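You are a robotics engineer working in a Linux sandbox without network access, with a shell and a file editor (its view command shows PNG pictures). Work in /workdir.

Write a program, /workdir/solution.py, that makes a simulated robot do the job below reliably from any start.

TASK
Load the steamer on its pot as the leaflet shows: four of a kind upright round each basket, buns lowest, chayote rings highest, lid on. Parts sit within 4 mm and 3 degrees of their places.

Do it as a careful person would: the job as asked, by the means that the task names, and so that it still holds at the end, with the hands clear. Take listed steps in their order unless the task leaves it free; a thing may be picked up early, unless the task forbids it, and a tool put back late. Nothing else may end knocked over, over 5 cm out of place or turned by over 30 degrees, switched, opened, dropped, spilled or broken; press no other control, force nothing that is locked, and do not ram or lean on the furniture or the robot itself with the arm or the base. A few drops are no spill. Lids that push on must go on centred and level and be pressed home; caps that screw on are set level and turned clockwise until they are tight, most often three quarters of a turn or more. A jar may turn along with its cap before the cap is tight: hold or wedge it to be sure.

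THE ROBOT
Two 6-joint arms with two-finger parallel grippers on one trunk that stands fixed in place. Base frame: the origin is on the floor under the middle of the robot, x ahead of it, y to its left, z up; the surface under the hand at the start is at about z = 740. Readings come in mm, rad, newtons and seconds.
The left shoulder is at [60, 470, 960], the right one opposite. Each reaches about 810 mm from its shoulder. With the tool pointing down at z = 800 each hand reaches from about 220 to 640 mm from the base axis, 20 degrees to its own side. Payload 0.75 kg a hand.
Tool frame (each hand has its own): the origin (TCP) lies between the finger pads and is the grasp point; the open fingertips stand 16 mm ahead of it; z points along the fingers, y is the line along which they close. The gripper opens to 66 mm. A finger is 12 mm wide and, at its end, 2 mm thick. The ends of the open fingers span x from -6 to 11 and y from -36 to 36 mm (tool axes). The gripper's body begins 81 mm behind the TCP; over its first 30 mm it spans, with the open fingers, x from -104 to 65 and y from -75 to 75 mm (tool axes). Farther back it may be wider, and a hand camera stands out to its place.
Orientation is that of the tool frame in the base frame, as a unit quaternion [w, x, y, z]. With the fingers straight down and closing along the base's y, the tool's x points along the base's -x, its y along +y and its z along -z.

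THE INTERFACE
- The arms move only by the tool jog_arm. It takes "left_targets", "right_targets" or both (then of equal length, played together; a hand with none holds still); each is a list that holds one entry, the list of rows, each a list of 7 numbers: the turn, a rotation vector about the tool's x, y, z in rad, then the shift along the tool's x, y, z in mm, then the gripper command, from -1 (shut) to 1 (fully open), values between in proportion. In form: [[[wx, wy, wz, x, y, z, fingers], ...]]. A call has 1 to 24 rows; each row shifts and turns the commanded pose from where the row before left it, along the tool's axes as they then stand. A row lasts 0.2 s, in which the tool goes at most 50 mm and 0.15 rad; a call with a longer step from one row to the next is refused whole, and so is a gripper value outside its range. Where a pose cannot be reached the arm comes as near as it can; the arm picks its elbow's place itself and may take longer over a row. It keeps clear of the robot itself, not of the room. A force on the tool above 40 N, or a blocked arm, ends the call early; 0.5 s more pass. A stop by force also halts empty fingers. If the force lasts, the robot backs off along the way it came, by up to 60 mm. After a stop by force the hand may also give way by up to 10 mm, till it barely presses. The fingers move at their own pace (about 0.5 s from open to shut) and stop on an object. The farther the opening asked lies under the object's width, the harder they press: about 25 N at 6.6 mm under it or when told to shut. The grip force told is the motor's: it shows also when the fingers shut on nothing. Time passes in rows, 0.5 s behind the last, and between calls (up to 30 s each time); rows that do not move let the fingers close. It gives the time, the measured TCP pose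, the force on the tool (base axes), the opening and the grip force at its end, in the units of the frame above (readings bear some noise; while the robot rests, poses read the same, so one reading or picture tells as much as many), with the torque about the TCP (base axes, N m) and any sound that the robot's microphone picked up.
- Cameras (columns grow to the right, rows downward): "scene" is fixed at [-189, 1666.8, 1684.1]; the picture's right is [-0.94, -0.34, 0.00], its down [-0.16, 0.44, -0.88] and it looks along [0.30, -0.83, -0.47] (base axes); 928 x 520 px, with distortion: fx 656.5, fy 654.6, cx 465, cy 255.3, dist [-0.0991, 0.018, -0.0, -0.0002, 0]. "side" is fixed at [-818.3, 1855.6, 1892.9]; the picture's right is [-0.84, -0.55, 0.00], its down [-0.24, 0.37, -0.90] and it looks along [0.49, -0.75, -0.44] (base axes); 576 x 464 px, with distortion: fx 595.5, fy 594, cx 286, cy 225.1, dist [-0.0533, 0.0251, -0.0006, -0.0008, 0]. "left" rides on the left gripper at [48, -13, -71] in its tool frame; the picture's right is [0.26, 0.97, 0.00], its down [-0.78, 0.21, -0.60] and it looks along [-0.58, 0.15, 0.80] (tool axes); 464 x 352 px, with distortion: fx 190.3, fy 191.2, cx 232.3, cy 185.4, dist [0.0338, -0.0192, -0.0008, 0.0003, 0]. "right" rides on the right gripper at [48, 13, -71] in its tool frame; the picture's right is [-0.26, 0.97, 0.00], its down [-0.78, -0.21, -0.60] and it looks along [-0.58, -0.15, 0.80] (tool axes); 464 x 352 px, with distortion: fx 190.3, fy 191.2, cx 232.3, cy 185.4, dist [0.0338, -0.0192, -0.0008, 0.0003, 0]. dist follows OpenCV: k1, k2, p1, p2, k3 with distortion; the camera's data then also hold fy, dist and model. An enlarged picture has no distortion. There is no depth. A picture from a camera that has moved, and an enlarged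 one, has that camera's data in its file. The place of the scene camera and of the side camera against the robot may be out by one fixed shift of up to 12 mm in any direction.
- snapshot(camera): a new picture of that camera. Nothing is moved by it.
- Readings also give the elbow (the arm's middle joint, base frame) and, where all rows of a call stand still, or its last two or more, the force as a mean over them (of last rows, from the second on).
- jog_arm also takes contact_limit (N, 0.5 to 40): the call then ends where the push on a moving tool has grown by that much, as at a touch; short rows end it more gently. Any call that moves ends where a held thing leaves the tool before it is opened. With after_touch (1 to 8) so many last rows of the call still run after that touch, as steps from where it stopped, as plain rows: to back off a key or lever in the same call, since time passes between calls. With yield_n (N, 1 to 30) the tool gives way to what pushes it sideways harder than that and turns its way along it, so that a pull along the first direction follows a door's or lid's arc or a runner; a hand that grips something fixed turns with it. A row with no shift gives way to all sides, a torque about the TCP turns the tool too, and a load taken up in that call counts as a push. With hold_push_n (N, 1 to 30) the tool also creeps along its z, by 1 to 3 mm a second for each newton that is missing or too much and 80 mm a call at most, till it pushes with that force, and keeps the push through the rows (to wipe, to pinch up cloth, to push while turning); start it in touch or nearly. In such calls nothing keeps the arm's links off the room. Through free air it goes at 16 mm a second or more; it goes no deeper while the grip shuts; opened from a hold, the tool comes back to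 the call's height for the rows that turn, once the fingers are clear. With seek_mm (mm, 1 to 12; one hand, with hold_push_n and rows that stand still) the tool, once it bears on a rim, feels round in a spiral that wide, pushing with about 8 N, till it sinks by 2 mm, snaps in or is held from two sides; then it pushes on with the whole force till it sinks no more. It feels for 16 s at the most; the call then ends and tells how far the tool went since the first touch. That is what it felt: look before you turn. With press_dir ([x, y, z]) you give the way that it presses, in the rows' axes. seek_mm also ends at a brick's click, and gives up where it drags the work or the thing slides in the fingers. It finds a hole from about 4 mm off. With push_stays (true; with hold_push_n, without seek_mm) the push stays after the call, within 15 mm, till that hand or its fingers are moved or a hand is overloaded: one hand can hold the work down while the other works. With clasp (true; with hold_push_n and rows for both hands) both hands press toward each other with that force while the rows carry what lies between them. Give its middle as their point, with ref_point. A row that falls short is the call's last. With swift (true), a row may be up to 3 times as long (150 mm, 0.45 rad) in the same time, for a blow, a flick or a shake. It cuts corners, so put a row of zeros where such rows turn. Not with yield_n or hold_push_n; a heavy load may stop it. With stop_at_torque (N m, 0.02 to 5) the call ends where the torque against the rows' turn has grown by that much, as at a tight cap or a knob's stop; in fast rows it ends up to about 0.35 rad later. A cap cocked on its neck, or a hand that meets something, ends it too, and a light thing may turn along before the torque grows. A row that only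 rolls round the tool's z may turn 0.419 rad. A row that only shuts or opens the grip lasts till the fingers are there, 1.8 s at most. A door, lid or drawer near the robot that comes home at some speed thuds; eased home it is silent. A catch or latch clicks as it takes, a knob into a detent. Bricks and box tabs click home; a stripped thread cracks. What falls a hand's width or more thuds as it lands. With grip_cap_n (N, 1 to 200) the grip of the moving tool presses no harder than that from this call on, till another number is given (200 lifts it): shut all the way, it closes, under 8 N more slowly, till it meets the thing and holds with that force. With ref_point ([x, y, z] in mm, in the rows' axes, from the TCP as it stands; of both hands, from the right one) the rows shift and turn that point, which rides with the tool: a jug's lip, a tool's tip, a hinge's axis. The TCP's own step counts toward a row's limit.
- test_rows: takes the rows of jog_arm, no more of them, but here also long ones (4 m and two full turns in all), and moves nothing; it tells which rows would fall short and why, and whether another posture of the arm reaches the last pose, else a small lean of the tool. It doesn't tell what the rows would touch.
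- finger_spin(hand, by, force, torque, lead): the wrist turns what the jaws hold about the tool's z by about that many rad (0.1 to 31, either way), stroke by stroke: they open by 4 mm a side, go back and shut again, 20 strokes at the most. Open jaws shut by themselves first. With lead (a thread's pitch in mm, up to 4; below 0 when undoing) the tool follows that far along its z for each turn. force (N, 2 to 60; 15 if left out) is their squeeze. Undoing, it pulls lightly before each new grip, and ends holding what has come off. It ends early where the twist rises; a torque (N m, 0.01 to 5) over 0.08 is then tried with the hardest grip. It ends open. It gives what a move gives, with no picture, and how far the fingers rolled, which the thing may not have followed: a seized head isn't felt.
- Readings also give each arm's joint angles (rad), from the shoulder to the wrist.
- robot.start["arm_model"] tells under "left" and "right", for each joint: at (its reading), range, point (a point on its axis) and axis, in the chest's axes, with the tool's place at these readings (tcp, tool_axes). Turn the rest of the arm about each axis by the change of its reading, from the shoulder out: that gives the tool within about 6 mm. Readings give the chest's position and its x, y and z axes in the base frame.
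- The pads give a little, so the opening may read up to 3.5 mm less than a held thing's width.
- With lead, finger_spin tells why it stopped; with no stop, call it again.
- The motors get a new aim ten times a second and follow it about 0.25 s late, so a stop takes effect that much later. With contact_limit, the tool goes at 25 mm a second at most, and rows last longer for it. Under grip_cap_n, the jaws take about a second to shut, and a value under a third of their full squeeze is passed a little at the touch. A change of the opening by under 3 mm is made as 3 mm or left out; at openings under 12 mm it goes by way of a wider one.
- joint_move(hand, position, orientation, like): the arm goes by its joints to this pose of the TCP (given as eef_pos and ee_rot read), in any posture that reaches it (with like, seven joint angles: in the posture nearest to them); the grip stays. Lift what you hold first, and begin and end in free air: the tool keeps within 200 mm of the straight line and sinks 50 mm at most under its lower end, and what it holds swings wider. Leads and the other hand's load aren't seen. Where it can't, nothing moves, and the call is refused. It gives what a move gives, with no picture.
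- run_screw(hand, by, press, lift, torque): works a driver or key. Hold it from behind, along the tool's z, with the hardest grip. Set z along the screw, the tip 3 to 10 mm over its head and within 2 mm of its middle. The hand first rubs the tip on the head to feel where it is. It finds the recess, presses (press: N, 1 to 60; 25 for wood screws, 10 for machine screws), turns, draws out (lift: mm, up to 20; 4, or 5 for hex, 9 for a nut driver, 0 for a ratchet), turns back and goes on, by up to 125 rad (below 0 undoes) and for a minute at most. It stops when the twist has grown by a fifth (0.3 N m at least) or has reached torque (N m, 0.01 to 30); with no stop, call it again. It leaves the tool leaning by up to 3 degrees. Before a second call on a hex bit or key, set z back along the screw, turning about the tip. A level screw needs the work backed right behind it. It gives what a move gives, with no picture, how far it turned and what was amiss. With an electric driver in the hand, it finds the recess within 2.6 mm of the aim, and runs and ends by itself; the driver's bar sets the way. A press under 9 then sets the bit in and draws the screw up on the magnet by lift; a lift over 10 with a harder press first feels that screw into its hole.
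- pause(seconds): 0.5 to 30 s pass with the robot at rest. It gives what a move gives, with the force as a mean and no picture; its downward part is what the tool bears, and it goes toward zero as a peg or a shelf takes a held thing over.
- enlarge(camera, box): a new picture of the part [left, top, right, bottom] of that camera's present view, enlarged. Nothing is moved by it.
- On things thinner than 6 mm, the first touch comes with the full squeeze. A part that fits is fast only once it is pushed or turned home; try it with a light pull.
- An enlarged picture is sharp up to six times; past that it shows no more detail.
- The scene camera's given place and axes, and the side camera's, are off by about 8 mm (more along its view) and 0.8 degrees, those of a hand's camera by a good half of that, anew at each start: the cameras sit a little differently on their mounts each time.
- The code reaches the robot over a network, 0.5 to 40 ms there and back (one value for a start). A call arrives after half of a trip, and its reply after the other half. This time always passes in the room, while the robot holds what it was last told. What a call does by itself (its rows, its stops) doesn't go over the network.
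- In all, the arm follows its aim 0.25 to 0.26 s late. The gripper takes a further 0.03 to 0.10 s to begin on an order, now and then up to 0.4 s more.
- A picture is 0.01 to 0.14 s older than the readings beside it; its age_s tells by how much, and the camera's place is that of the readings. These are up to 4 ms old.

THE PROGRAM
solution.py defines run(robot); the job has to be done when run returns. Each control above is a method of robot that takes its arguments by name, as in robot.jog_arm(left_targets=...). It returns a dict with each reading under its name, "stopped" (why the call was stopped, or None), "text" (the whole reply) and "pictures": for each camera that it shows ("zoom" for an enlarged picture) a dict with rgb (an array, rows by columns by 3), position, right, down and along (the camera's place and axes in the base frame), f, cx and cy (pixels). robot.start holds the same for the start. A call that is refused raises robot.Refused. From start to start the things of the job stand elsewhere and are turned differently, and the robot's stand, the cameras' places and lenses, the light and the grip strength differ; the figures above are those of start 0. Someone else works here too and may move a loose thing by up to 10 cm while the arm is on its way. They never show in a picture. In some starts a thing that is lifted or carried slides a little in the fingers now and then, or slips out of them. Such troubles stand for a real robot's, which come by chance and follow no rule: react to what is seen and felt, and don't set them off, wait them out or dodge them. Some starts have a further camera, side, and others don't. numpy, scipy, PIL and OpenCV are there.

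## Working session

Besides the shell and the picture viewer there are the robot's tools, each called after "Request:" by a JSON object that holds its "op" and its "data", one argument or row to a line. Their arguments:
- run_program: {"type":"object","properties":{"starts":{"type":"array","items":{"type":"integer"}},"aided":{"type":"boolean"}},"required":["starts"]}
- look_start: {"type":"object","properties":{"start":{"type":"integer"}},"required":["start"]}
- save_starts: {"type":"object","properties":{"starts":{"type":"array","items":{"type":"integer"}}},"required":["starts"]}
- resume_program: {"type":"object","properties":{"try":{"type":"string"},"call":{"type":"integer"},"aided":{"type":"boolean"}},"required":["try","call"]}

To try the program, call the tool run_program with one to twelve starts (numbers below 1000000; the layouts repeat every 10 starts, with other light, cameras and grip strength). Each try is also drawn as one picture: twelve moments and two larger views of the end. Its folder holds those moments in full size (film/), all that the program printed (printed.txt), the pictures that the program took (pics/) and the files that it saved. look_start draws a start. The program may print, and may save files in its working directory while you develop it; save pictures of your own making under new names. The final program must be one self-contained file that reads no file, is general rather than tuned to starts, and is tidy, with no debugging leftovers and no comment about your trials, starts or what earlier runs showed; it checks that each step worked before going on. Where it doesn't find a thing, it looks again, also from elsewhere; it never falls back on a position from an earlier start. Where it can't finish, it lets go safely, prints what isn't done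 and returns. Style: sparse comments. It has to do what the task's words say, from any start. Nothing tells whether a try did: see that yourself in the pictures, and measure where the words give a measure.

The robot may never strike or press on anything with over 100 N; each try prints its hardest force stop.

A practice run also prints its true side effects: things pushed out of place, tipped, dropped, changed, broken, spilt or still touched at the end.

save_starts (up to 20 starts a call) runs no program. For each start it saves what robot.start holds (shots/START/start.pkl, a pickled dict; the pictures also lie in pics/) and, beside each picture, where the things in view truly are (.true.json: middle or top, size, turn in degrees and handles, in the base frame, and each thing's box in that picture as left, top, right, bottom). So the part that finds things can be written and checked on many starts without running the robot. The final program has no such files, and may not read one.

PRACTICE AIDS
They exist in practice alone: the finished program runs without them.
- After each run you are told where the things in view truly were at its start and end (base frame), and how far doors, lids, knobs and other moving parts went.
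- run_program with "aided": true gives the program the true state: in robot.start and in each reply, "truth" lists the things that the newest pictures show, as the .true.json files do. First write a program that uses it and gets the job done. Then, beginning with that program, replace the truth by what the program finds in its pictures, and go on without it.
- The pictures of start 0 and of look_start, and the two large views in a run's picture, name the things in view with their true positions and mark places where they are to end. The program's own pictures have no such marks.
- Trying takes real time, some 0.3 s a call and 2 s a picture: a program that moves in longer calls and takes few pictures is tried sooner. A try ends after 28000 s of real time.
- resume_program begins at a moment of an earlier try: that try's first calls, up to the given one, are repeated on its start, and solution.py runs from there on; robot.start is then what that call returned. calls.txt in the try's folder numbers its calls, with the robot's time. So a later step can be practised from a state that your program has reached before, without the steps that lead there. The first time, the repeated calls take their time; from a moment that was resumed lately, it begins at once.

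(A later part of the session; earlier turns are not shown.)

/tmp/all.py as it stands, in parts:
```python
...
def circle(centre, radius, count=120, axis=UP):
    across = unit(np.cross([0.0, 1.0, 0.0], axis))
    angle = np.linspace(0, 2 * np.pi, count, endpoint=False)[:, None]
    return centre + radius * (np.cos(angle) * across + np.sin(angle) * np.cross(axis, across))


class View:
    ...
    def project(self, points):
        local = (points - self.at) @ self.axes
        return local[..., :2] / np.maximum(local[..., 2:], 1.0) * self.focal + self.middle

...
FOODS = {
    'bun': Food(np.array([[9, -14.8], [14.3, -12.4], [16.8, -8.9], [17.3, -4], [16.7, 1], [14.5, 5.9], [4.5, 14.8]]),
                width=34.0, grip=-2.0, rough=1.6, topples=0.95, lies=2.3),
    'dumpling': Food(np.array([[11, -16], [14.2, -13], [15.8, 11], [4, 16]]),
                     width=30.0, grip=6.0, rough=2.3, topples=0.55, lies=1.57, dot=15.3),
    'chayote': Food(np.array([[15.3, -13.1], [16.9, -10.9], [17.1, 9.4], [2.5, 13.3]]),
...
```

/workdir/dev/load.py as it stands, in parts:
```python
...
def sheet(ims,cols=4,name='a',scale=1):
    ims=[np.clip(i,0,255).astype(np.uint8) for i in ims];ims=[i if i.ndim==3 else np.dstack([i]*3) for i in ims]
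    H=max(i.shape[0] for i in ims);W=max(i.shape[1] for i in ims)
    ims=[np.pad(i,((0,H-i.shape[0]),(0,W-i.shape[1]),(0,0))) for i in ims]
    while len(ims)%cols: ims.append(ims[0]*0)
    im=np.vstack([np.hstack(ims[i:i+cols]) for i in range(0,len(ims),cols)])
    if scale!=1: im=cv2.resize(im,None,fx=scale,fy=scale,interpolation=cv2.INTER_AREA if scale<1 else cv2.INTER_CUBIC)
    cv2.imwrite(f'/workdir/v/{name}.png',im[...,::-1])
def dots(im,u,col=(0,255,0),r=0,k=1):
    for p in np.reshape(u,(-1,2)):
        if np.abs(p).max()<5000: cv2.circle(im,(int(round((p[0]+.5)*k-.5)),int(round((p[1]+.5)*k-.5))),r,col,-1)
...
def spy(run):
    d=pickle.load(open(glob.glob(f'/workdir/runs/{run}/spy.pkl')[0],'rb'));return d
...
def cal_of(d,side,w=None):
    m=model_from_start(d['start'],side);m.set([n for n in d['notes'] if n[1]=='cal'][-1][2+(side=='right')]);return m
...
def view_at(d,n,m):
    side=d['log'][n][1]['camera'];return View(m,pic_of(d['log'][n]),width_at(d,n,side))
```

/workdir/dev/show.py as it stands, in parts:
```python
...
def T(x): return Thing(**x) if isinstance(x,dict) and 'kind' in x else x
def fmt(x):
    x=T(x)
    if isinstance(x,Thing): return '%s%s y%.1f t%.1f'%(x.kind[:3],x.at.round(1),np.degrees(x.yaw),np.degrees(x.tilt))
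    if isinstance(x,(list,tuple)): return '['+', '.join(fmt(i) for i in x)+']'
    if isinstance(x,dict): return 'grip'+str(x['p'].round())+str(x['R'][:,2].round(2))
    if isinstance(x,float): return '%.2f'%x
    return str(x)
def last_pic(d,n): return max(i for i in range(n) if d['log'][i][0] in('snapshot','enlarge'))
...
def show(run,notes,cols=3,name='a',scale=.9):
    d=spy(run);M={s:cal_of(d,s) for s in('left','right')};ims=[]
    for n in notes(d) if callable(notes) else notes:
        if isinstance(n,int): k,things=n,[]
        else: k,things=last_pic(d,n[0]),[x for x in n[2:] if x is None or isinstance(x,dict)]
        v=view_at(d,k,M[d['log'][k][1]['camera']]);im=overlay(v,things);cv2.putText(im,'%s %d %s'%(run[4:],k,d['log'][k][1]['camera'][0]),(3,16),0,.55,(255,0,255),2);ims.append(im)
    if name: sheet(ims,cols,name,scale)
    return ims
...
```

```bash
cd /workdir; cat src/i_job.py; cat src/f_scene.py
```

```text
# ---------------------------------------------------------------- the job

class Cook(Server):

    def free_hands(self):
        for arm in self.arms:
            if arm.held:
                arm.set_fingers(0)
                if grips_well(arm, arm.held):
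                    self.put_back(arm)
                else:
                    self.note_fall(arm)
            elif clearance(arm.body(*arm.pose()), self.posts()) < 12:
                arm.set_fingers(max(arm.width, 33 * (arm.fingers + 1)))
                arm.rise(50, 0.3)

    def take_stock(self):
        """Reads both arms anew, since a stop takes away their aims."""
        reply = self.robot.pause(seconds=1.0)
        for arm in self.arms:
            arm.note(reply)
            arm.aim = None

    def recover(self, trouble):
        """Gets both hands empty and clear after a step that failed."""
        for _ in range(4):
            try:
                if isinstance(trouble, (Halt, self.robot.Refused)):
                    self.take_stock()
                return self.free_hands()
            except (Trouble, self.robot.Refused) as further:
                self.log('T', len(self.robot.log), 'in recovery', str(further)[:90])
                trouble = further
                self.setbacks += 1
        raise trouble

    def note_fall(self, arm):
        """Enters a thing that has slipped out, at the place under the hand."""
        thing, top = arm.holding(), self.stack[-1]
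        arm.let_go()
        arm.rise(40)
        print(f'A {thing.kind} has slipped out of the {arm.side} hand.')
        if thing.kind in FOODS:
            self.unsure = self.unsure or apart(thing.at, top.at) < 130
            level = MAT + FOODS[thing.kind].foot
        else:
            level = MAT + (BASKET_HEIGHT if thing.kind == 'basket' else LID_PITCH + 8)
        if apart(thing.at, top.at) > 70:
            self.loose.append(Thing(thing.kind, at_height(thing.at, level), about(2, thing.yaw)))
        elif thing.kind not in FOODS:
            self.loose.append(Thing(thing.kind, at_height(thing.at, self.place_for(thing.kind)[2]), about(2, thing.yaw)))

    def attempt(self, step, *arguments):
        """Does a step; after a failure, gets ready for another attempt."""
        try:
            step(*arguments)
        except (Trouble, self.robot.Refused) as trouble:
            self.log('T', len(self.robot.log), str(trouble)[:90])
            self.setbacks += 1
            self.recover(trouble)
            if self.setbacks > 8:
                raise
            if self.setbacks > 2:
                self.tidy_up()
            return False
        self.setbacks = 0
        return True

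    def insist(self, step, *arguments):
        while not self.attempt(step, *arguments):
            pass

    def put_on_basket(self):
        while len(self.stack) == 1 and len(self.shifts) < 3:
            pot = self.stack[0]
            self.stack.append(Thing('basket', self.place_for('basket'), pot.axes))
            worst = self.slot_ratings('bun').max(0).min()
            self.stack.pop()
            if worst > -1.3 and apart(pot.at, self.left.shoulder) < 700:
                break
            self.shift_pot()
        self.stack_up('basket')

    def serve_next(self, kind, tolerance):
        astray = [piece for piece in self.served if self.misfit(piece, kind) > tolerance]
        piece = max(astray, key=lambda piece: self.vary(self.misfit(piece, kind) / 50)) if astray else self.search(kind)
        if not astray:
            self.examine_food(piece)
        self.serve(kind, piece)

    def fill(self, kind):
        """Serves until a look into the basket shows four pieces in their places."""
        for step in range(45):
            tolerance = min(2.5 + 0.07 * max(step - 14, 0), 3.6)
            full = len(self.served) == 4 and all(self.misfit(piece, kind) < tolerance for piece in self.served)
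            if full or self.unsure:
                self.insist(self.check_basket)
                if len(self.served) == 4 and all(self.misfit(piece, kind) < tolerance + 0.2 for piece in self.served):
                    return
            self.attempt(self.serve_next, kind, tolerance)
        raise Trouble(f'the {kind}s did not get into their places')

    def tidy_up(self):
        """Puts down what is held, and takes both hands away."""
        for arm in 2 * self.arms:
            try:
                self.free_hands()
                self.park(arm)
            except (Trouble, self.robot.Refused):
                self.take_stock()


def run(robot):
    cook = Cook(robot)
    steps = [('find the pot and the parts', cook.insist, cook.survey)]
    for kind in FOODS:
        steps += [(f'put on the basket for the {kind}s', cook.insist, cook.put_on_basket),
                  (f'set four {kind}s round it', cook.fill, kind)]
    steps.append(('put on the lid', cook.insist, cook.stack_up, 'lid'))
    try:
        while steps:
            _, step, *arguments = steps[0]
            step(*arguments)
            steps.pop(0)
        print('The steamer is loaded.')
    except (Trouble, robot.Refused) as trouble:
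        print(f'Stopped because {trouble}. Not done: ' + '; '.join(step[0] for step in steps) + '.')
    cook.tidy_up()


# ---------------------------------------------------------------- the table and what is on it

def posts_of(thing):
    if thing.kind == 'pot':
        return [Post(thing.at, 78)] + [Post(thing.at + side * 82 * thing.axes[:, 0] - 12 * UP, 31) for side in (-1, 1)]
    if thing.kind == 'basket':
        return [Post(thing.at + 75 * thing.tilt * UP, 76)]
    if thing.kind == 'lid':
        return [Post(thing.at + 75 * thing.tilt * UP, 76), Post(thing.at + 22 * UP, 13)]
    return [Post(thing.at + 14 * UP, FOODS[thing.kind].width / 2 + 1 + 5 * np.sin(thing.tilt))]


def apart(a, b):
    return norm((a - b)[..., :2])


def spread_out(joints, count):
    """Indices of postures that differ widely, in an order with short steps."""
    joints = joints * [2, 2, 1.5, 1.5, 1.5, 0.6]
    chosen = [norm(joints - joints.mean(0)).argmin()]
    while len(chosen) < count:
        chosen.append(norm(joints[:, None] - joints[chosen]).min(1).argmax())
    tour = [chosen.pop(0)]
    while chosen:
        tour.append(chosen.pop(norm(joints[chosen] - joints[tour[-1]]).argmin()))
    return tour


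def surroundings(thing):
    return thing.at + 42 * np.vstack([np.eye(3), -np.eye(3)]) if thing.kind in FOODS else circle(thing.at, 97)


class Scene:
    """Keeps track of the things, and finds them with the hand cameras."""

    def __init__(self, robot):
        self.robot = robot
        self.arms = self.left, self.right = Arm(robot, 'left'), Arm(robot, 'right')
        self.left.mate, self.right.mate = self.right, self.left
        self.stack, self.loose, self.served, self.phantoms = [], [], [], []
        self.leaflet = Post(np.array([850.0, 50.0, 1000.0]), 150)
        self.unexplored = [Post(np.array([500.0, 0.0, TABLE + 85]), 900)]
        self.front, self.ground, self.room = 0.0, np.zeros((0, 3)), np.zeros(0)
        self.setbacks, self.chance = 0, np.random.default_rng(0)
        self.watched_from, self.shifts, self.unsure = [], [], False

    def posts(self, *but):
        things = [thing for thing in self.stack + self.loose if thing not in but]
        return [self.leaflet] + self.unexplored + [post for thing in things for post in posts_of(thing)]

    def vary(self, ratings):
        """Blurs the ratings after a setback, so that the next attempt goes another way."""
        return ratings + 0.4 * min(self.setbacks, 4) * self.chance.random(np.shape(ratings))

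    def nearer_arm(self, point):
        return min(self.arms, key=lambda arm: apart(arm.shoulder, point))

    def park(self, arm):
        p = arm.shoulder + [300, -20 * np.sign(arm.shoulder[1]), 70]
        if norm(arm.pose()[0] - p) > 30:
            arm.travel(p, tool_axes(0.0), self.posts())

    def move(self, arm, p, R, speed=1.0, gap=110):
        """Takes an arm to a pose, after getting the other one out of the way."""
        way = np.linspace(arm.q, arm.model.joints(p, R), 9)[3 if gap > 50 else -1:]
        if not arm.mate.held and arm.gap_to_mate(*arm.model.pose(way)).min() < gap:
            self.park(arm.mate)
        arm.travel(p, R, self.posts(), speed)

    def aim_at(self, arm, target, distance, elevation=1.4, away_from=(), clear_of=None):
        """Brings the camera to about that distance and elevation, on another side than the places away_from."""
        p, R, eye = arm.viewpoints(target, distance * np.array([1, 1.15, 1.35, 1.6, 2]), degrees(-40, 60, 5), self.posts())
        if not len(p):
            raise Trouble(f'the {arm.side} camera cannot be brought to look at {target.round()}')
        ways = unit(eye - target)
        sight = target + (eye - target)[:, None] * np.linspace(0.25, 1, 8)[:, None]
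        cost = (0.25 * arm.effort(p, R) + 3 * np.log(norm(eye - target) / distance) + 3 * np.abs(np.arcsin(ways[:, 2]) - elevation)
                + 25 * (0.53 - ways[:, 2]).clip(0) + 3 * (clearance(sight, self.posts()) < 12))
        backdrop = target[0] - ways[:, 0] / ways[:, 2].clip(0.2) * 35
        cost = self.vary(cost) + 3 * ramp(self.front - backdrop, -25, 15)
        for place in away_from:
            cost += 4 * np.clip(ways @ unit(place - target) - 0.6, 0, 1)
        if clear_of is not None:
            cost += 10 * ramp(-gap_between(arm.body(p, R), clear_of), -75, -45) + 10 * hidden_share(circle(target, 72, 12), eye, clear_of)
        arm.preset_fingers(66)
        self.move(arm, p[cost.argmin()], R[cost.argmin()])

    def tour(self, arm, target, distances, count):
        p, R, _ = arm.viewpoints(target, distances, degrees(-30, 30, 10), self.posts())
        for i in spread_out(arm.model.joints(p, R), count) if len(p) else []:
            self.move(arm, p[i], R[i])
            yield arm.look()

    def note(self, thing):
        """Enters a loose thing, or moves the one known near there."""
        known = [other for other in self.loose
                 if other.kind == thing.kind and apart(other.at, thing.at) < (28 if thing.kind in FOODS else 110)]
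        if known:
            known[0].at, known[0].axes = thing.at, thing.axes
        else:
            self.loose.append(thing)
        return known[0] if known else thing

    def in_the_open(self, view, point):
        """Whether the view shows the table round a point, steeply and past the stack."""
        sight = point + (view.at - point) * np.linspace(0.05, 1, 20)[:, None]
        return (view.steepness(point) > 0.62 and norm(view.at - point) < 480
                and clearance(sight, [self.leaflet, Post(self.stack[-1].at, 78)], 0) > 12)

    def notice_food(self, view, centre, half, but=None):
        centre = at_height(centre, MAT + 12)
        due = [piece for piece in self.loose if piece.kind in FOODS and piece is not but and apart(piece.at, centre) < half
               and self.in_the_open(view, piece.at) and view.sees(circle(piece.at, 30, 8)).all()]
        seen = [but] if but else []
        for guess in itertools.chain(spot_food(view, centre, half, self.front), due):
            doubts = sum(apart(guess.at, place) < 25 for place in self.phantoms)
            if doubts < 2 and self.in_the_open(view, guess.at) and all(apart(guess.at, other.at) > 28 for other in seen):
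                piece = food_in([view], guess, 14, least=0.45 if guess in due else 0.58)
                if piece and all(apart(piece.at, other.at) > (28 if other.kind in FOODS else 85) for other in seen + self.ware()):
                    seen.append(self.note(Thing(piece.kind, piece.at, np.eye(3))))
        self.loose[:] = [thing for thing in self.loose if thing in seen or thing not in due]

    def notice_ware(self, view, centre, half):
        found = [basket for basket, _ in baskets_in(view, at_height(centre, MAT + BASKET_HEIGHT), half)]
        for thing in found + lids_in(view, at_height(centre, MAT + LID_PITCH + 8), half):
            if apart(thing.at, self.stack[-1].at) > 130:
                self.note(thing)

    def ware(self):
        return [thing for thing in self.stack + self.loose if thing.kind not in FOODS]

    def lookouts(self, kind):
        """Places to look at, in the order in which things of this kind are likely there."""
        x, y = self.leaflet.top[0] - 330, self.leaflet.top[1]
        near = [(-110, 190), (110, 200), (110, 430), (-110, 430)]
        side = -1 if kind in FOODS else 1
        further = [(-190, side * dy) for dy in (0, 230, 460)] + [(170, 0), (0, side * 600)]
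        places = [(dx, side * dy) for dx, dy in near] + further + [(dx, -side * dy) for dx, dy in near]
        return [np.array([x + dx, y + dy, MAT]) for dx, dy in places]

    def look_round(self, place, elevation=1.35):
        arm = self.nearer_arm(place)
        self.aim_at(arm, place, 280, elevation)
        view = arm.look()
        self.notice_ware(view, place, 280)
        self.notice_food(view, place, 280)

    def search(self, kind):
        """The loose thing of this kind nearest to the robot's middle; looks over the table if none is known."""
        for elevation, place in itertools.product((1.35, 1.0), self.lookouts(kind)):
            known = [thing for thing in self.loose if thing.kind == kind]
            if known:
                return min(known, key=lambda thing: apart(thing.at, self.stack[0].at - [200, 0, 0]))
            self.look_round(place, elevation)
        self.phantoms, self.unsure, self.setbacks = [], True, self.setbacks + 3
        raise Trouble(f'no {kind} was found')

    def follow_stack(self, seen):
        """Moves the stack along with its top, which was seen here."""
        origin, spin = self.stack[-1].at, wrap(seen.yaw - self.stack[-1].yaw, np.pi)
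        R = about(2, spin * (abs(spin) > 0.025 or seen.kind == 'pot'))
        for thing in self.stack + self.served:
            thing.at, thing.axes = seen.at + R @ (thing.at - origin), R @ thing.axes

    def track_stack(self, view, least=22):
        """Corrects the stack's place by a view of its rim; tells whether it is still about there."""
        top = self.stack[-1]
        seen = ware_in(view, [Thing(top.kind, top.at, about(2, top.yaw))], (6, 6, 2, 0.003, 0.003), least)
        if not seen or norm(seen.at - top.at) > 7:
            return False
        self.follow_stack(Thing(top.kind, seen.at, top.axes))
        return True

    def find_stack(self):
        """Measures the stack anew, wherever it has been moved to."""
        top = self.stack[-1]
        arm = self.left if top.kind == 'pot' else self.nearer_arm(top.at + [0, 40, 0])
        eyes, views, seen = [], [], None
        unexplored, self.unexplored = self.unexplored, self.unexplored + [Post(top.at, 185)]
        try:
            for shift in (0, 0, 90, -90):
                self.aim_at(arm, top.at + [0, shift, 0], 240, 1.4, eyes)
                view = arm.look()
                eyes.append(view.at)
                rims = find_rims(view, POT_BAND if top.kind == 'pot' else BASKET_BAND, top.at, 190, 0)
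                if rims:
                    seen = Thing(top.kind, min((rim.centre for rim in rims), key=lambda at: apart(at, top.at)), top.axes)
                    self.follow_stack(seen)
                    break
        finally:
            self.unexplored = unexplored
        if not seen:
            raise Trouble('the steamer was not found')
        for _ in range(3 if top.kind == 'pot' else 1):
            self.aim_at(arm, top.at, 210, 1.5, [view.at for view in views[-1:]])
            views.append(arm.look_closely(circle(top.at, 125)))
            seen = ware_in(views[-1], [seen]) or seen
        if top.kind == 'pot':
            seen.axes = about(2, handle_yaw(views, seen.at))
        self.follow_stack(seen)


# ---------------------------------------------------------------- first look round

class Survey(Scene):
    """Calibrates both arms on the pot and the baskets, and maps the table."""

    def calibrate_on_pot(self, arm, views, guess):
        """Looks at the pot in many postures; gives its marks, of which the last shows where it stands."""
        marks, covariance = [], np.eye(len(ArmModel.SPREAD))

        def take_in(view):
            unsure = min(2 * uncertainty(arm.model, covariance, view.q)[0], 0.08)
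            view.place(2 + 30 * unsure)
            for sighting in find_rims(view, POT_BAND, guess, 300, unsure):
                if view.steepness(sighting.centre) > 0.5:
                    enter_sighting(marks, 'pot', sighting, (100, 100, 0.01), 12 + 900 * unsure)
            return adjust(arm.model, marks) if any(mark.sightings for mark in marks) else covariance

        covariance = take_in(views[0])
        for shift in (0, 130, -130):
            if not marks:
                self.aim_at(arm, guess + [0, shift, 0], 280)
                views.append(arm.look())
                covariance = take_in(views[-1])
        if not marks:
            raise Trouble('the pot was not found')
        if not self.stack:
            self.leaflet = Post(at_height(marks[-1].at + [330, 0, 0], 1000), 150)
        for view in self.tour(arm, marks[-1].at, (185, 230, 290), 8):
            views.append(view)
            covariance = take_in(view)
        for mark in marks:
            mark.sightings = []
        for view in views:
            covariance = take_in(view)
        marks = sorted((mark for mark in marks if len(mark.sightings) > 1), key=lambda mark: views.index(mark.sightings[-1].view))
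        if not marks:
            raise Trouble('the pot was not seen well enough')
        return marks

    def calibrate_on_baskets(self, arm, views, marks, further):
        """Takes in the baskets that the views so far and the further ones show, and then the fingertips."""
        middle = at_height(self.leaflet.top + [-330, 330, 0], MAT + BASKET_HEIGHT)
        adjust(arm.model, marks)
        for view in itertools.chain(views[:], further):
            if view not in views:
                views.append(view)
            view.place()
            for basket, sighting in baskets_in(view, middle, 330):
                if basket.tilt < 0.045:
                    enter_sighting(marks, 'basket', sighting, (100, 100, 4), 20)
            adjust(arm.model, marks)
        views[0].place()
        adjust(arm.model, marks, finger_edges(views))
        for view in views:
            view.place()

    def views_of(self, arm, places, distance, elevation):
        for place in places:
            self.aim_at(arm, place, distance, elevation)
            yield arm.look()

    def map_table(self, views):
        """Notes the food, and the points of bare table and of the food's mat with the flat room round each."""
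        centre, votes, counts = at_height(self.stack[0].at, TABLE), 0, 0
        for view in views:
            for thing in self.ware():
                view.hide(thing.hull())
            points, pixels, seen = view.plan_view(centre, 300, 4.0)
            votes, counts = votes + seen * sample(view.wood().astype(np.float32), pixels), counts + seen
        bare = (votes > 0.5 * counts) | (apart(points, centre) < 82)
        bare = cv2.morphologyEx(np.uint8(bare), cv2.MORPH_CLOSE, np.uint8(disc(0, 16, 4) > 0))
        room = 4 * cv2.distanceTransform(np.pad(bare, 1), cv2.DIST_L2, 5)[1:-1, 1:-1]
        self.front = points[room > 12][:, 0].min() - 14
        for view in views[-4:]:
            self.notice_food(view, centre - [0, 320, 0], 340)
        mat, pieces = 0 * bare, [(thing.at - points[0, 0])[1::-1] / 4 for thing in self.loose if thing.kind in FOODS]
        if pieces:
            cv2.fillConvexPoly(mat, cv2.convexHull(np.int32(pieces)), 1)
        room += 4 * cv2.distanceTransform(1 - bare, cv2.DIST_L2, 5) * mat
        points[bare == 0, 2] = MAT
        self.ground, self.room = points[room > 0], room[room > 0]

    def survey(self):
        self.stack, self.loose = [], []
        self.park(self.right)
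        lefts = [self.left.view_of(self.robot.start['pictures']['left'])]
        marks = self.calibrate_on_pot(self.left, lefts, np.array([480.0, 60.0, POT_RIM]))
        pot = marks[-1]
        middle = at_height(pot.at + [0, 330, 0], MAT + BASKET_HEIGHT)
        self.calibrate_on_baskets(self.left, lefts, marks, self.tour(self.left, middle, (250, 300, 350), 6))
        steep = [sighting.view for sighting in pot.sightings if sighting.view.steepness(pot.at) > 0.7]
        self.stack = [Thing('pot', pot.at, about(2, handle_yaw(steep, pot.at)))]
        for view in lefts[-6:]:
            self.notice_ware(view, middle, 330)
        self.park(self.left)

        rights = [self.right.view_of(self.robot.start['pictures']['right'])]
        shared = [Mark('basket', mark.at, (0.5, 0.5, 0.5)) for mark in marks if mark.kind == 'basket' and len(mark.sightings) > 2]
        marks = self.calibrate_on_pot(self.right, rights, pot.at)
        unmoved = [mark for mark in marks if norm(mark.at - pot.at) < 30]
        for mark in unmoved:
            mark.at, mark.loose = pot.at, (0.3, 0.3, 0.01)
        nearest = sorted((mark.at for mark in shared), key=lambda at: apart(at, self.right.shoulder))[:1]
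        further = itertools.chain(self.views_of(self.right, nearest, 260, 0.9),
                                  self.views_of(self.right, self.lookouts('bun')[:4], 300, 1.35))
        self.calibrate_on_baskets(self.right, rights, marks + shared, further)
        self.map_table(lefts + rights)
        self.unexplored = [Post(np.array([500.0, 0.0, MAT]), 900)]
        self.log('cal', self.left.model.errors, self.right.model.errors)
        self.log('world', self.stack, self.loose, (self.ground, self.room))
        if marks[-1] not in unmoved:
            self.find_stack()
```

```bash
cd /workdir; cat src/c_b_food.py; cat dev/show.py; cat /tmp/y5.py
```

```text
# ---------------------------------------------------------------- food

@dataclass
class Food:
    """Measures of one kind; profile holds (radius, height) pairs, and heights count from its middle."""
    profile: np.ndarray
    width: float
    grip: float
    rough: float
    topples: float
    lies: float
    dot: float = 0.0

    @property
    def foot(self):
        return -self.profile[0, 1]

    def extent(self, rise):
        """How far the body reaches along directions with this part along its axis."""
        return (np.sqrt(1 - rise.clip(-1, 1)[..., None] ** 2) * self.profile[:, 0] + rise[..., None] * self.profile[:, 1]).max(-1)


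FOODS = {
    'bun': Food(np.array([[9, -14.8], [14.3, -12.4], [16.8, -8.9], [17.3, -4], [16.7, 1], [14.5, 5.9], [4.5, 14.8]]),
                width=34.0, grip=-2.0, rough=1.6, topples=0.95, lies=2.3),
    'dumpling': Food(np.array([[11, -16], [14.2, -13], [15.8, 11], [4, 16]]),
                     width=30.0, grip=6.0, rough=2.3, topples=0.55, lies=1.57, dot=15.3),
    'chayote': Food(np.array([[15.3, -13.1], [16.9, -10.9], [17.1, 9.4], [2.5, 13.3]]),
                    width=33.0, grip=6.0, rough=1.9, topples=0.6, lies=1.57, dot=13.5),
}


def ramp(value, low, high):
    return np.clip((value - low) / (high - low), 0, 1)


def colour_maps(view, kind, pixels):
    """A map that is high on this kind of food, and one that is high on the filling."""
    red, yellow, rgb = sample(view.redness, pixels), sample(view.yellowness, pixels), sample(view.rgb, pixels)
    if kind == 'bun':
        return 1.6 * np.log(rgb[..., 2] + 10) - ramp(np.abs(red) + yellow, 0.15, 0.45), 0 * red
    filling = ramp(red - yellow, 0.08, 0.18) * ramp(red, 0.08, 0.16)
    if kind == 'chayote':
        return ramp(-red, -0.04, 0.05) * ramp(yellow, 0.08, 0.2), filling
    return ramp(yellow - 1.8 * red, 0.12, 0.36) * ramp(red, -0.06, 0.0), filling


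def spot_food(view, centre, half, front=0.0):
    """Rough places of the food in a level square, on a table that begins at x = front."""
    points, pixels, seen = view.plan_view(centre, half, 2.0)
    whole = cv2.filter2D(seen.astype(np.float32), -1, disc(0, 20, 2)) > 0.97
    whole &= points[..., 0] > front - 10
    seen &= view.on_plane(pixels, TABLE)[..., 0] > front + 4
    ring = np.round(circle(np.zeros(3), 16, 12)[:, :2]).astype(int)
    found = []
    for kind in FOODS:
        body, filling = colour_maps(view, kind, pixels)
        inside = cv2.filter2D(body, -1, disc(0, 12 if kind == 'bun' else 18, 2))
        around = np.sort([np.roll(np.where(seen, blur(body, 1.5), np.median(body[seen]) if seen.any() else 0), shift, (0, 1))
                          for shift in ring], 0)[-4]
        score = (inside - around) * whole
        if kind == 'bun':
            colour = cv2.filter2D(sample(np.abs(view.redness) + np.abs(view.yellowness), pixels), -1, disc(0, 10, 2))
            score *= 0.45 * (colour < 0.24)
        else:
            score += 0.6 * np.minimum(cv2.filter2D(filling, -1, disc(0, 18, 2)), score.clip(0))
        found += [(score[i, j], Thing(kind, points[i, j], np.eye(3))) for i, j in peaks(score, 0.25, 13)]
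    found.sort(key=lambda pair: -pair[0])
    return [thing for k, (_, thing) in enumerate(found) if all(norm(thing.at - other.at) > 24 for _, other in found[:k])]


@dataclass
class Outline:
    """What one view shows of a piece of food: rays to its edge, filling and dot, and the axis of its pleats."""
    view: View
    middle: np.ndarray
    rays: np.ndarray
    tried: int
    filling: np.ndarray = None
    dot: np.ndarray = None
    pleats: np.ndarray = None


def all_directions(count):
    k = np.arange(count)
    z = 1 - 2 * k / (count - 1)
    return heading(2.39996 * k) * np.sqrt(1 - z * z)[:, None] + z[:, None] * UP


def pleat_axis(shade, flat, usable):
    """The axis, in the picture's frame, of which the creases on a bun are meridians."""
    down, right = np.gradient(blur(shade, 1.3))
    (yy, xy), (_, xx) = np.gradient(down), np.gradient(right)
    bend = xx - yy + 2j * xy
    depth = (xx + yy + np.abs(bend)) / 2
    crease = (depth > 0.25) & (norm(flat) < 13.5) & usable
    weights, across = np.minimum(depth, np.abs(bend)).clip(0, 1.5)[crease], heading(np.angle(bend[crease]) / 2)
    normals = np.c_[flat[crease], np.sqrt(15 ** 2 - norm(flat[crease]) ** 2)] / 15
    across = unit(across - (across * normals).sum(1, keepdims=True) * normals)
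    axes = all_directions(800)
    rise = axes @ normals.T
    score = ((np.exp(-(axes @ across.T) ** 2 / (1.03 - rise ** 2) / 0.06) - 0.17) * weights * ramp(rise, -0.1, 0.5)).sum(1)
    return axes[score.argmax()] if score.max() > 100 else None


def outline(view, kind, near, reach):
    step, half = 0.4, 28.0 + reach
    frame, grain = tipped(unit(view.at - near)), (near - view.at) @ view.axes[:, 2] / view.focal[0]
    offsets = np.arange(-half, half + step / 2, step)
    flat = np.stack(np.meshgrid(offsets, offsets), -1)
    pixels = view.project(near + flat @ frame[:, :2].T)
    free, rgb = sample(view.free, pixels), sample(view.rgb, pixels)
    body, filling = colour_maps(view, kind, pixels)
    if kind != 'bun':
        body = np.maximum(body, cv2.dilate(filling, np.uint8(disc(0, step * round(1 + 5 * np.clip(grain, 0, 2)), step) > 0)))
        body = cv2.morphologyEx(body, cv2.MORPH_CLOSE, np.uint8(disc(0, 3.2, step) > 0))
    inside = cv2.filter2D(np.where(free > 0.99, body, body.mean()), -1, disc(0, 17, step))
    slopes = np.dstack(np.gradient(blur(body, 1.5))[::-1]) * (blur(free, 2) > 0.98)[..., None]
    slopes /= norm(slopes)[..., None] + 0.03
    band = disc(14.5, 20, step)
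    outward = unit(np.dstack(np.mgrid[:len(band), :len(band)][::-1]) - (len(band) - 1) / 2 + 1e-6)
    inside = 0.3 * inside - 3 * sum(cv2.filter2D(slopes[..., k].astype(np.float32), -1, band * outward[..., k]) for k in (0, 1))
    middle = flat.reshape(-1, 2)[np.where(norm(flat) <= reach, inside - 2e-4 * norm(flat) ** 2, -np.inf).argmax()]
    if kind != 'bun':
        white = max(np.percentile(view.rgb[..., 1], 99.7), 215)
        glare = ramp(rgb[..., 1] / white, 0.86, 0.95) * ramp(rgb[..., 1] - rgb[..., 0], -14, -4)
        body = np.max([body, glare, ramp(rgb.min(-1) / white, 0.78, 0.9)], 0)

    def ray(spot):
        return unit(near + spot @ frame[:, :2].T - view.at)

    radii, ways = np.arange(8.0, 27.0, step / 2), heading(degrees(0, 354, 6))[:, :2]
    spokes = middle + ways[:, None] * radii[:, None]
    falls = -gaussian_filter1d(sample(blur(body, 0.8), (spokes + half) / step), 2, axis=1, order=1) * 5
    best = (falls.clip(0, 0.5) * (1 + 0.04 * radii) + 0.2 * falls).argmax(1)
    rows, open_view = np.arange(len(best)), sample(free, (spokes + half) / step) > 0.99
    in_sight = open_view[:, radii < 19].all(1)
    good = in_sight & open_view[rows, np.minimum(best + 4, len(radii) - 1)] & (falls[rows, best] > 0.15)
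    bleed = (0.4 if kind == 'bun' else 0.8) * grain
    found = Outline(view, ray(middle), ray((spokes[rows, best] - bleed * ways)[good]), in_sight.sum())
    filling = filling * (norm(flat - middle) < 21) * (free > 0.99)
    area = filling.sum() * step ** 2
    if kind == 'bun':
        axis = pleat_axis(rgb[..., 2], flat - middle, free > 0.99)
        found.pleats = None if axis is None else frame @ axis
    elif area > 25:
        centre = np.tensordot(filling, flat) / filling.sum()
        found.filling = ray(centre)
        warmth = np.log((rgb[..., 0] + 10) / (rgb[..., 2] + 10))
        ring = np.sort([np.roll(blur(warmth, 1.5), shift, (0, 1)) for shift in circle(np.zeros(3), 11, 8)[:, :2].round().astype(int)], 0)
        score = (blur(warmth, 3) - ring[-2]) * (norm(flat - centre) < 7)
        if area > 130 and score.max() > 0.08:
            weights = (score - score.max() / 2).clip(0) * (norm(flat - flat.reshape(-1, 2)[score.argmax()]) < 4)
            found.dot = ray(np.tensordot(weights, flat) / weights.sum())
    return found


def fit_food(outlines, near, firm, sure):
    """The pose that best explains the outlines, and the share of their edge that it fits.

    The rows of firm weigh the shift from the piece near, and sure the turn away from its axis.
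    """
    kind, axis = near.kind, near.axes[:, 2]
    food, fans, eyes, spots = FOODS[kind], [], [], []
    for seen in outlines:
        outward = unit(seen.rays * (seen.rays @ seen.middle)[:, None] - seen.middle)
        swing = degrees(-48, 48, 8)[:, None]
        fans.append(outward[:, None] * np.cos(swing) + np.cross(seen.rays, outward)[:, None] * np.sin(swing))
        eyes.append(np.tile(seen.view.at, (len(seen.rays), 1)))
        for ray, height, weight in ((seen.filling, food.dot - 4.5, 0.7), (seen.dot, food.dot, 3.0)):
            if ray is not None:
                spots += [(normal, normal @ seen.view.at, height, weight) for normal in tipped(ray)[:, :2].T]
    fans = np.concatenate(fans)
    if len(fans) < 12:
        return None, 0.0
    levels = (fans * np.concatenate(eyes)[:, None]).sum(-1)
    fixed = [(row / norm(row), row @ near.at / norm(row), 0, norm(row)) for row in firm]
    normals, offsets, heights, weights = (np.array(column) for column in zip(*spots, *fixed))
    soft = np.arange(len(weights)) < len(spots)
    axes, centre = np.vstack([axis, all_directions(160)]), near.at
    for spread in (0.15, 0.05, 0.017, 0.0):
        reaches = levels - food.extent(np.einsum('ai,rki->ark', axes, fans))
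        goals = offsets - heights * (axes @ normals.T)
        centres = np.tile(centre, (len(axes), 1))
        for scale in (4, 2, 1, 1):
            gaps = reaches - np.einsum('ai,rki->ark', centres, fans)
            rows = np.concatenate([fans[np.arange(len(fans)), gaps.argmax(-1)], np.tile(normals, (len(axes), 1, 1))], 1)
            misses = np.c_[gaps.max(-1), goals - centres @ normals.T]
            scales = np.r_[np.full(len(fans), scale), np.where(soft, 3 * scale / weights, 1e3)]
            trust = np.r_[np.ones(len(fans)), weights ** 2] / (1 + (misses / scales) ** 2)
            weighted = np.swapaxes(rows * trust[..., None], 1, 2)
            centres = centres + np.linalg.solve(weighted @ rows, weighted @ misses[..., None])[..., 0]
        costs = (np.r_[np.ones(len(fans)), weights ** 2] * scales ** 2 * np.log1p((misses / scales) ** 2)).sum(1)
        costs += np.minimum(sure * (1 - axes @ axis), sure / 10)
        for seen in outlines:
            facing = -axes @ seen.middle
            if seen.pleats is not None:
                costs += 200 * np.minimum(1 - axes @ seen.pleats, 0.3)
            elif seen.filling is not None:
                costs += 40 * ramp(-facing, 0.2, 0.5)
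            else:
                costs += (15 if kind == 'bun' else 40) * ramp(facing, 0.1, 0.5)
        best = costs.argmin()
        centre, top = centres[best], axes[best]
        axes = unit(top + spread * np.stack(grid(*[np.arange(-2, 3)] * 2), -1) @ tipped(top)[:, :2].T)
    share = (np.abs(misses[best, :len(fans)]) < food.rough).sum() / sum(seen.tried for seen in outlines)
    return Thing(kind, centre, tipped(top)), share


def food_in(views, near, reach, firm=np.diag([0.02, 0.02, 0.8]), sure=30, least=0.62):
    """A piece of food, measured within reach of where it is thought to be."""
    piece, share = fit_food([outline(view, near.kind, near.at, reach) for view in views], near, firm, sure)
    return piece if share > least else None


def kind_of(view, piece):
    """What a measured piece is, by its colour; overexposed yellow looks green and does not count."""
    flat = square(17, 1.0).reshape(-1, 2)
    points = piece.at + flat[norm(flat) < 17] @ tipped(unit(view.at - piece.at))[:, :2].T
    pixels = view.project(points[view.sees(points)])
    red, yellow, rgb = (sample(image, pixels) for image in (view.redness, view.yellowness, view.rgb))
    if ((red < -0.075) & (yellow > 0.3) & (rgb[:, 1] < 240)).mean() > 0.015:
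        return 'chayote'
    return 'dumpling' if (red + yellow > 0.3).mean() > 0.35 else 'bun'
exec(open('/workdir/dev/load.py').read())
def T(x): return Thing(**x) if isinstance(x,dict) and 'kind' in x else x
def fmt(x):
    x=T(x)
    if isinstance(x,Thing): return '%s%s y%.1f t%.1f'%(x.kind[:3],x.at.round(1),np.degrees(x.yaw),np.degrees(x.tilt))
    if isinstance(x,(list,tuple)): return '['+', '.join(fmt(i) for i in x)+']'
    if isinstance(x,dict): return 'grip'+str(x['p'].round())+str(x['R'][:,2].round(2))
    if isinstance(x,float): return '%.2f'%x
    return str(x)
def last_pic(d,n): return max(i for i in range(n) if d['log'][i][0] in('snapshot','enlarge'))
def overlay(v,things):
    im=v.rgb.clip(0,255).astype(np.uint8).copy()
    for t,col in zip(things,[(255,0,0),(0,255,0),(0,0,255),(255,255,0)]):
        t=T(t)
        if not isinstance(t,Thing): continue
        if t.kind in FOODS:
            P=np.concatenate([circle(t.at+z*t.axes[:,2],r,40,t.axes[:,2]) for r,z in FOODS[t.kind].profile]);cv2.polylines(im,[cv2.convexHull(v.project(P).round().astype(np.int32))],True,col,1);dots(im,v.project(t.at+14*t.axes[:,2]),col,2)
        else: dots(im,v.project(circle(t.at,72,120,t.axes[:,2])),col,1)
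    return im
def show(run,notes,cols=3,name='a',scale=.9):
    d=spy(run);M={s:cal_of(d,s) for s in('left','right')};ims=[]
    for n in notes(d) if callable(notes) else notes:
        if isinstance(n,int): k,things=n,[]
        else: k,things=last_pic(d,n[0]),[x for x in n[2:] if x is None or isinstance(x,dict)]
        v=view_at(d,k,M[d['log'][k][1]['camera']]);im=overlay(v,things);cv2.putText(im,'%s %d %s'%(run[4:],k,d['log'][k][1]['camera'][0]),(3,16),0,.55,(255,0,255),2);ims.append(im)
    if name: sheet(ims,cols,name,scale)
    return ims
def notes(run,a=0,b=1e9,skip=('cal','world')):
    for n in spy(run)['notes']:
        if a<=n[0]<=b and n[1] not in skip: print(n[0],*[fmt(x) for x in n[1:]])
if __name__=='__main__' and len(sys.argv)>1: notes(sys.argv[1],*[int(x) for x in sys.argv[2:4]])
exec(open('/workdir/dev/show.py').read().split("if __name__")[0])
ims=[]
for a in sys.argv[1:]:
    run,k=a.split(':');d=spy(run);ims+=show(run,[last_pic(d,int(k))],name=None)
sheet(ims,3 if len(ims)!=4 else 2,'a',.93 if len(ims)!=4 else 1.2)
```

```bash
cd /workdir; python3 dev/show.py 021_start107 | grep -n -E "check|left |^.*T " | cut -c1-260 | sed -n 1,60p
```

```text
2:82 hover left bas[348.2 354.4 804.9] y85.3 t0.4 bas[347.9 354.3 805.5] y85.6 t0.3
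17:109 examine left bun[306.2 -28.7 764. ] y0.0 t0.0 bun[305.3 -27.7 765. ] y0.0 t1.9
18:110 direct left bun[305.3 -27.7 765. ] y0.0 t0.0 1 [7.16, False, 0.17]
19:112 hover left bun[305.3 -27.7 765. ] y0.0 t0.0 bun[305.9 -28.  764.9] y0.0 t1.9
24:122 slot left 1 [ 0.28 -0.78 -0.06] [-0.28  0.78  0.86]
25:125 left bun[406.7  70.1 829.4] y0.0 t0.0 False [ 0.33  0.38 -0.02]
32:148 examine left bun[256.3   1.9 754.8] y0.0 t0.0 bun[253.9   3.7 754.1] y-0.0 t4.0
33:149 direct left bun[253.9   3.7 754.1] y0.0 t0.0 0 [7.10, False, 0.17]
34:152 hover left bun[253.9   3.7 754.1] y0.0 t0.0 bun[254.6   3.  754.4] y0.0 t2.9
39:162 slot left 0 [ 0.25 -0.14 -0.71] [-0.25  0.14  1.51]
40:165 left bun[355.1  75.3 828.8] y0.0 t0.0 False [-0.03 -0.15 -0.04]
44:177 T 177 a bun is not where it was
51:203 examine left bun[255.9  -0.9 754.8] y0.0 t0.0 bun[254.9   2.  753.7] y-0.1 t4.3
52:204 direct left bun[254.9   2.  753.7] y0.0 t0.0 2 [7.00, False, -0.17]
53:206 hover left bun[254.9   2.  753.7] y0.0 t0.0 bun[255.1   1.  753.9] y0.0 t1.9
58:220 slot left 2 [-0.38 -0.21  0.25] [0.38 0.21 0.55]
59:223 left bun[413.  122.6 829.1] y0.0 t0.0 False [ 0.76  0.45 -0.01]
63:228 T 228 a bun is not where it was
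78:281 examine left bun[254.9   2.7 754.8] y0.0 t0.0 bun[254.9   6.1 754.2] y-0.0 t4.0
79:282 direct left bun[254.9   6.1 754.2] y0.0 t0.0 3 [4.87, False, -0.09]
80:284 hover left bun[254.9   6.1 754.2] y0.0 t0.0 bun[255.2   5.3 754.3] y0.0 t1.9
85:294 slot left 3 [ 0.41 -0.71  0.85] [-0.41  0.71 -0.05]
86:297 left bun[363.1 125.1 828.8] y0.0 t0.0 False [ 2.76 -2.34 -0.09]
87:297 direct left bun[363.1 125.1 828.8] y0.0 t0.0 3 [3.90, True, -0.09]
88:299 hover left bun[363.1 125.1 828.8] y0.0 t0.0 bun[363.4 125.2 828.8] y0.0 t6.6
93:310 slot left 3 [ 0.69 -0.09  1.  ] [-0.69  0.09 -0.2 ]
94:313 left bun[359.2 127.2 828.8] y0.0 t0.0 False [-0.97 -0.21 -0.07]
95:315 check [103.32, 0.88, 0.63, 1.13] bun[408.9  72.1 828.6] y-122.4 t129.1 bun[353.7  75.2 828.8] y0.0 t0.0 bun[412.5 121.3 828.7] y0.0 t0.0 bun[359.5 126.7 828.7] y0.0 t0.0
96:315 aside left bun[408.9  72.1 828.6] y-122.4 t129.1 [492.11 -81.37 750.  ] -14.93 [-10.    40.    14.33]
97:317 hover left bun[408.9  72.1 828.6] y-122.4 t129.1 bun[408.8  69.8 828.6] y0.0 t3.0
108:359 examine left bun[256.9   3.1 754.8] y0.0 t0.0 bun[254.5   7.6 753.8] y-0.0 t1.4
109:360 direct left bun[254.5   7.6 753.8] y0.0 t0.0 1 [5.53, False, 0.09]
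110:363 hover left bun[254.5   7.6 753.8] y0.0 t0.0 bun[254.9   6.8 754.2] y0.0 t2.1
115:374 slot left 1 [ 0.3  -0.06  0.89] [-0.3   0.06 -0.09]
116:377 left bun[406.1  69.7 829.2] y0.0 t0.0 False [-0.55 -0.02  0.03]
117:379 check [0.89, 0.62, 0.92, 101.94] bun[353.8  75.2 828.7] y0.0 t0.0 bun[413.  121.9 828.6] y0.0 t0.0 bun[359.6 126.9 828.7] y0.0 t0.0 bun[407.3  71.7 828.6] y-121.5 t130.5
118:379 aside left bun[407.3  71.7 828.6] y-121.5 t130.5 [492.11 -81.37 750.  ] -14.93 [-5.   40.   14.27]
119:382 hover left bun[407.3  71.7 828.6] y-121.5 t130.5 bun[406.8  68.6 828.6] y0.2 t7.8
129:420 examine left bun[254.8   1.7 754.8] y0.0 t0.0 bun[253.8   5.2 754.1] y-0.0 t4.0
130:421 direct left bun[253.8   5.2 754.1] y0.0 t0.0 1 [5.53, False, 0.09]
131:424 hover left bun[253.8   5.2 754.1] y0.0 t0.0 bun[254.4   4.8 754.2] y0.0 t2.7
136:437 slot left 1 [0.88 0.33 0.83] [-0.88 -0.33 -0.03]
137:440 left bun[405.   68.5 829.1] y0.0 t0.0 False [-1.4  -1.33  0.01]
138:442 check [0.90, 0.50, 0.99, 101.29] bun[353.9  75.1 828.8] y0.0 t0.0 bun[412.9 121.6 828.7] y0.0 t0.0 bun[359.7 126.8 828.8] y0.0 t0.0 bun[406.5  71.1 828.6] y-111.3 t133.4
139:442 aside left bun[406.5  71.1 828.6] y-111.3 t133.4 [492.11 -81.37 750.  ] -14.93 [-25.   45.    4.8]
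140:445 hover left bun[406.5  71.1 828.6] y-111.3 t133.4 bun[405.9  68.3 828.8] y0.0 t5.8
151:493 examine left bun[256.1  -0.9 754.8] y0.0 t0.0 bun[260.2  -7.6 755.1] y9.9 t49.2
152:495 examine left bun[260.2  -7.6 755.1] y9.9 t49.2 bun[258.2  -7.1 759.1] y1.8 t36.5
155:499 T 499 a bun is not where it was
156:502 examine left bun[258.2  -7.1 759.1] y1.8 t36.5 bun[259.4  -7.  758.4] y2.1 t26.8
157:504 examine left bun[259.4  -7.  758.4] y2.1 t26.8 bun[262.1  -5.8 754.2] y-79.8 t130.1
178:573 examine left bun[255.9   2.7 754.8] y0.0 t0.0 bun[254.1   2.4 753.7] y-0.0 t2.1
179:574 direct left bun[254.1   2.4 753.7] y0.0 t0.0 1 [5.53, False, 0.09]
180:578 hover left bun[254.1   2.4 753.7] y0.0 t0.0 bun[254.6   1.5 754.1] y0.0 t2.1
185:590 slot left 1 [-0.03 -0.58  1.58] [ 0.03  0.58 -0.78]
186:593 left bun[406.3  69.8 829.6] y0.0 t0.0 False [-0.27 -0.02 -0.02]
187:595 check [0.87, 0.60, 0.98, 0.45] bun[353.7  75.2 828.8] y0.0 t0.0 bun[412.8 121.8 828.7] y0.0 t0.0 bun[359.4 127.  828.9] y0.0 t0.0 bun[406.8  70.2 828.9] y0.0 t0.0
189:601 hover left bas[513.7 340.2 805.4] y-69.8 t0.4 bas[514.  340.1 805.7] y-69.7 t0.4
205:630 direct left dum[412.9 -85.1 765.6] y0.0 t0.0 1 [6.99, False, 0.44]
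206:633 hover left dum[412.9 -85.1 765.6] y0.0 t0.0 dum[413.2 -86.1 765.7] y-0.0 t1.4
```

```bash
cd /workdir; cat > /tmp/z1.py <<'E'
exec(open('/workdir/dev/show.py').read().split("if __name__")[0])
run=sys.argv[1];d=spy(run);M={s:cal_of(d,s) for s in('left','right')}
ims=[]
for n in d['notes']:
    if n[1]=='check' and n[0] in [int(x) for x in sys.argv[2:]]:
        k=last_pic(d,n[0]);v=view_at(d,k,M[d['log'][k][1]['camera']])
        im=v.rgb.clip(0,255).astype(np.uint8).copy()
        ims.append(im.copy())
        for t in n[3:]:
            t=T(t)
            P=np.concatenate([circle(t.at+z*t.axes[:,2],r,40,t.axes[:,2]) for r,z in FOODS[t.kind].profile]);cv2.polylines(im,[cv2.convexHull(v.project(P).round().astype(np.int32))],True,(255,0,0),1);dots(im,v.project(t.at+14*t.axes[:,2]),(255,0,0),2)
        ims.append(im)
        print(n[0],v.at.round(),[fmt(x) for x in n[2:]])
sheet(ims,2,'a',1.3)
E
python3 dev/show.py 021_start107 | grep -E " check" | cut -c1-60; python3 /tmp/z1.py 021_start107 379 1380
```

```text
315 check [103.32, 0.88, 0.63, 1.13] bun[408.9  72.1 828.6] 
379 check [0.89, 0.62, 0.92, 101.94] bun[353.8  75.2 828.7] 
442 check [0.90, 0.50, 0.99, 101.29] bun[353.9  75.1 828.8] 
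595 check [0.87, 0.60, 0.98, 0.45] bun[353.7  75.2 828.8] y0
788 check [101.61, 1.09, 0.65, 104.92] dum[407.4  68.5 878.1
865 check [1.87, 104.17, 1.39, 3.42] dum[412.1 123.7 877.8] 
925 check [103.09, 1.20, 104.41, 1.14] dum[412.5 125.  877.6
1001 check [1.56, 105.54, 103.66, 104.81] dum[405.1  69.7 87
1145 check [1.16, 1.98, 101.24, 104.64] dum[405.5  70.5 877.
1251 check [1.33, 1.85, 1.75, 103.54] dum[405.4  70.9 877.7]
1290 check [1.20, 1.95, 103.74, 103.02] dum[405.6  70.6 878.
1377 check [1.44, 2.96, 103.47, 104.37] dum[406.   70.7 878.
1465 check [101.55, 2.83, 2.42, 105.10] dum[407.7  67.5 878.
379 [ 366.  102. 1036.] ['[0.89, 0.62, 0.92, 101.94]', 'bun[353.8  75.2 828.7] y0.0 t0.0', 'bun[413.  121.9 828.6] y0.0 t0.0', 'bun[359.6 126.9 828.7] y0.0 t0.0', 'bun[407.3  71.7 828.6] y-121.5 t130.5']
```

View /workdir/v/a.png

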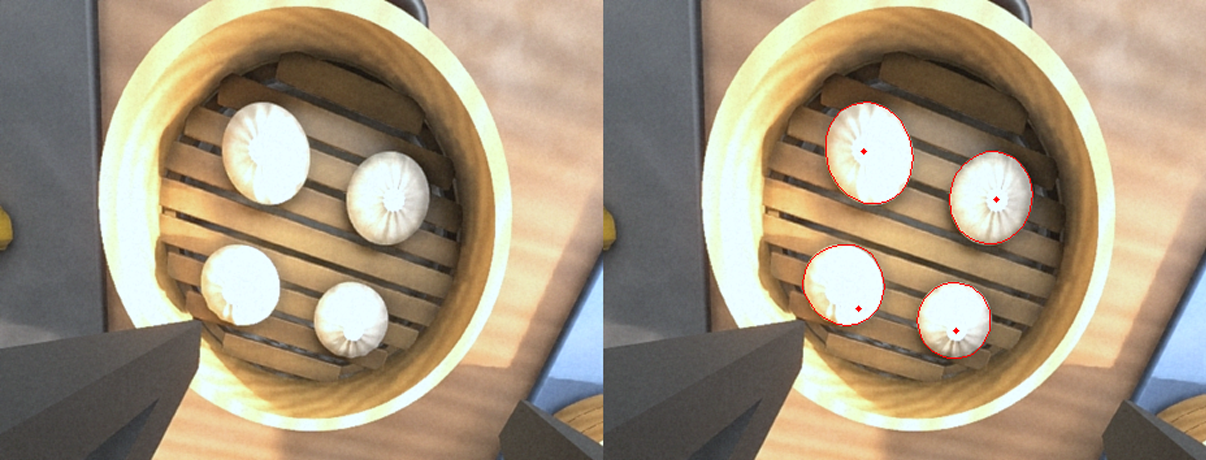

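```bash
cd /workdir; python3 /tmp/z1.py 021_start107 1001 1377
```

```text
1001 [ 401.   94. 1085.] ['[1.56, 105.54, 103.66, 104.81]', 'dum[405.1  69.7 877.6] y0.0 t0.0', 'dum[352.   70.7 877.7] y2.4 t31.6', 'dum[412.5 125.6 877.8] y-0.1 t19.5', 'dum[358.5 132.  877.9] y2.0 t23.8']
1377 [ 390.   65. 1084.] ['[1.44, 2.96, 103.47, 104.37]', 'dum[406.   70.7 878.4] y0.0 t0.0', 'dum[412.4 124.3 878.5] y0.0 t0.0', 'dum[351.   74.2 878.3] y0.5 t19.4', 'dum[358.1 130.9 878.5] y2.6 t27.3']
```

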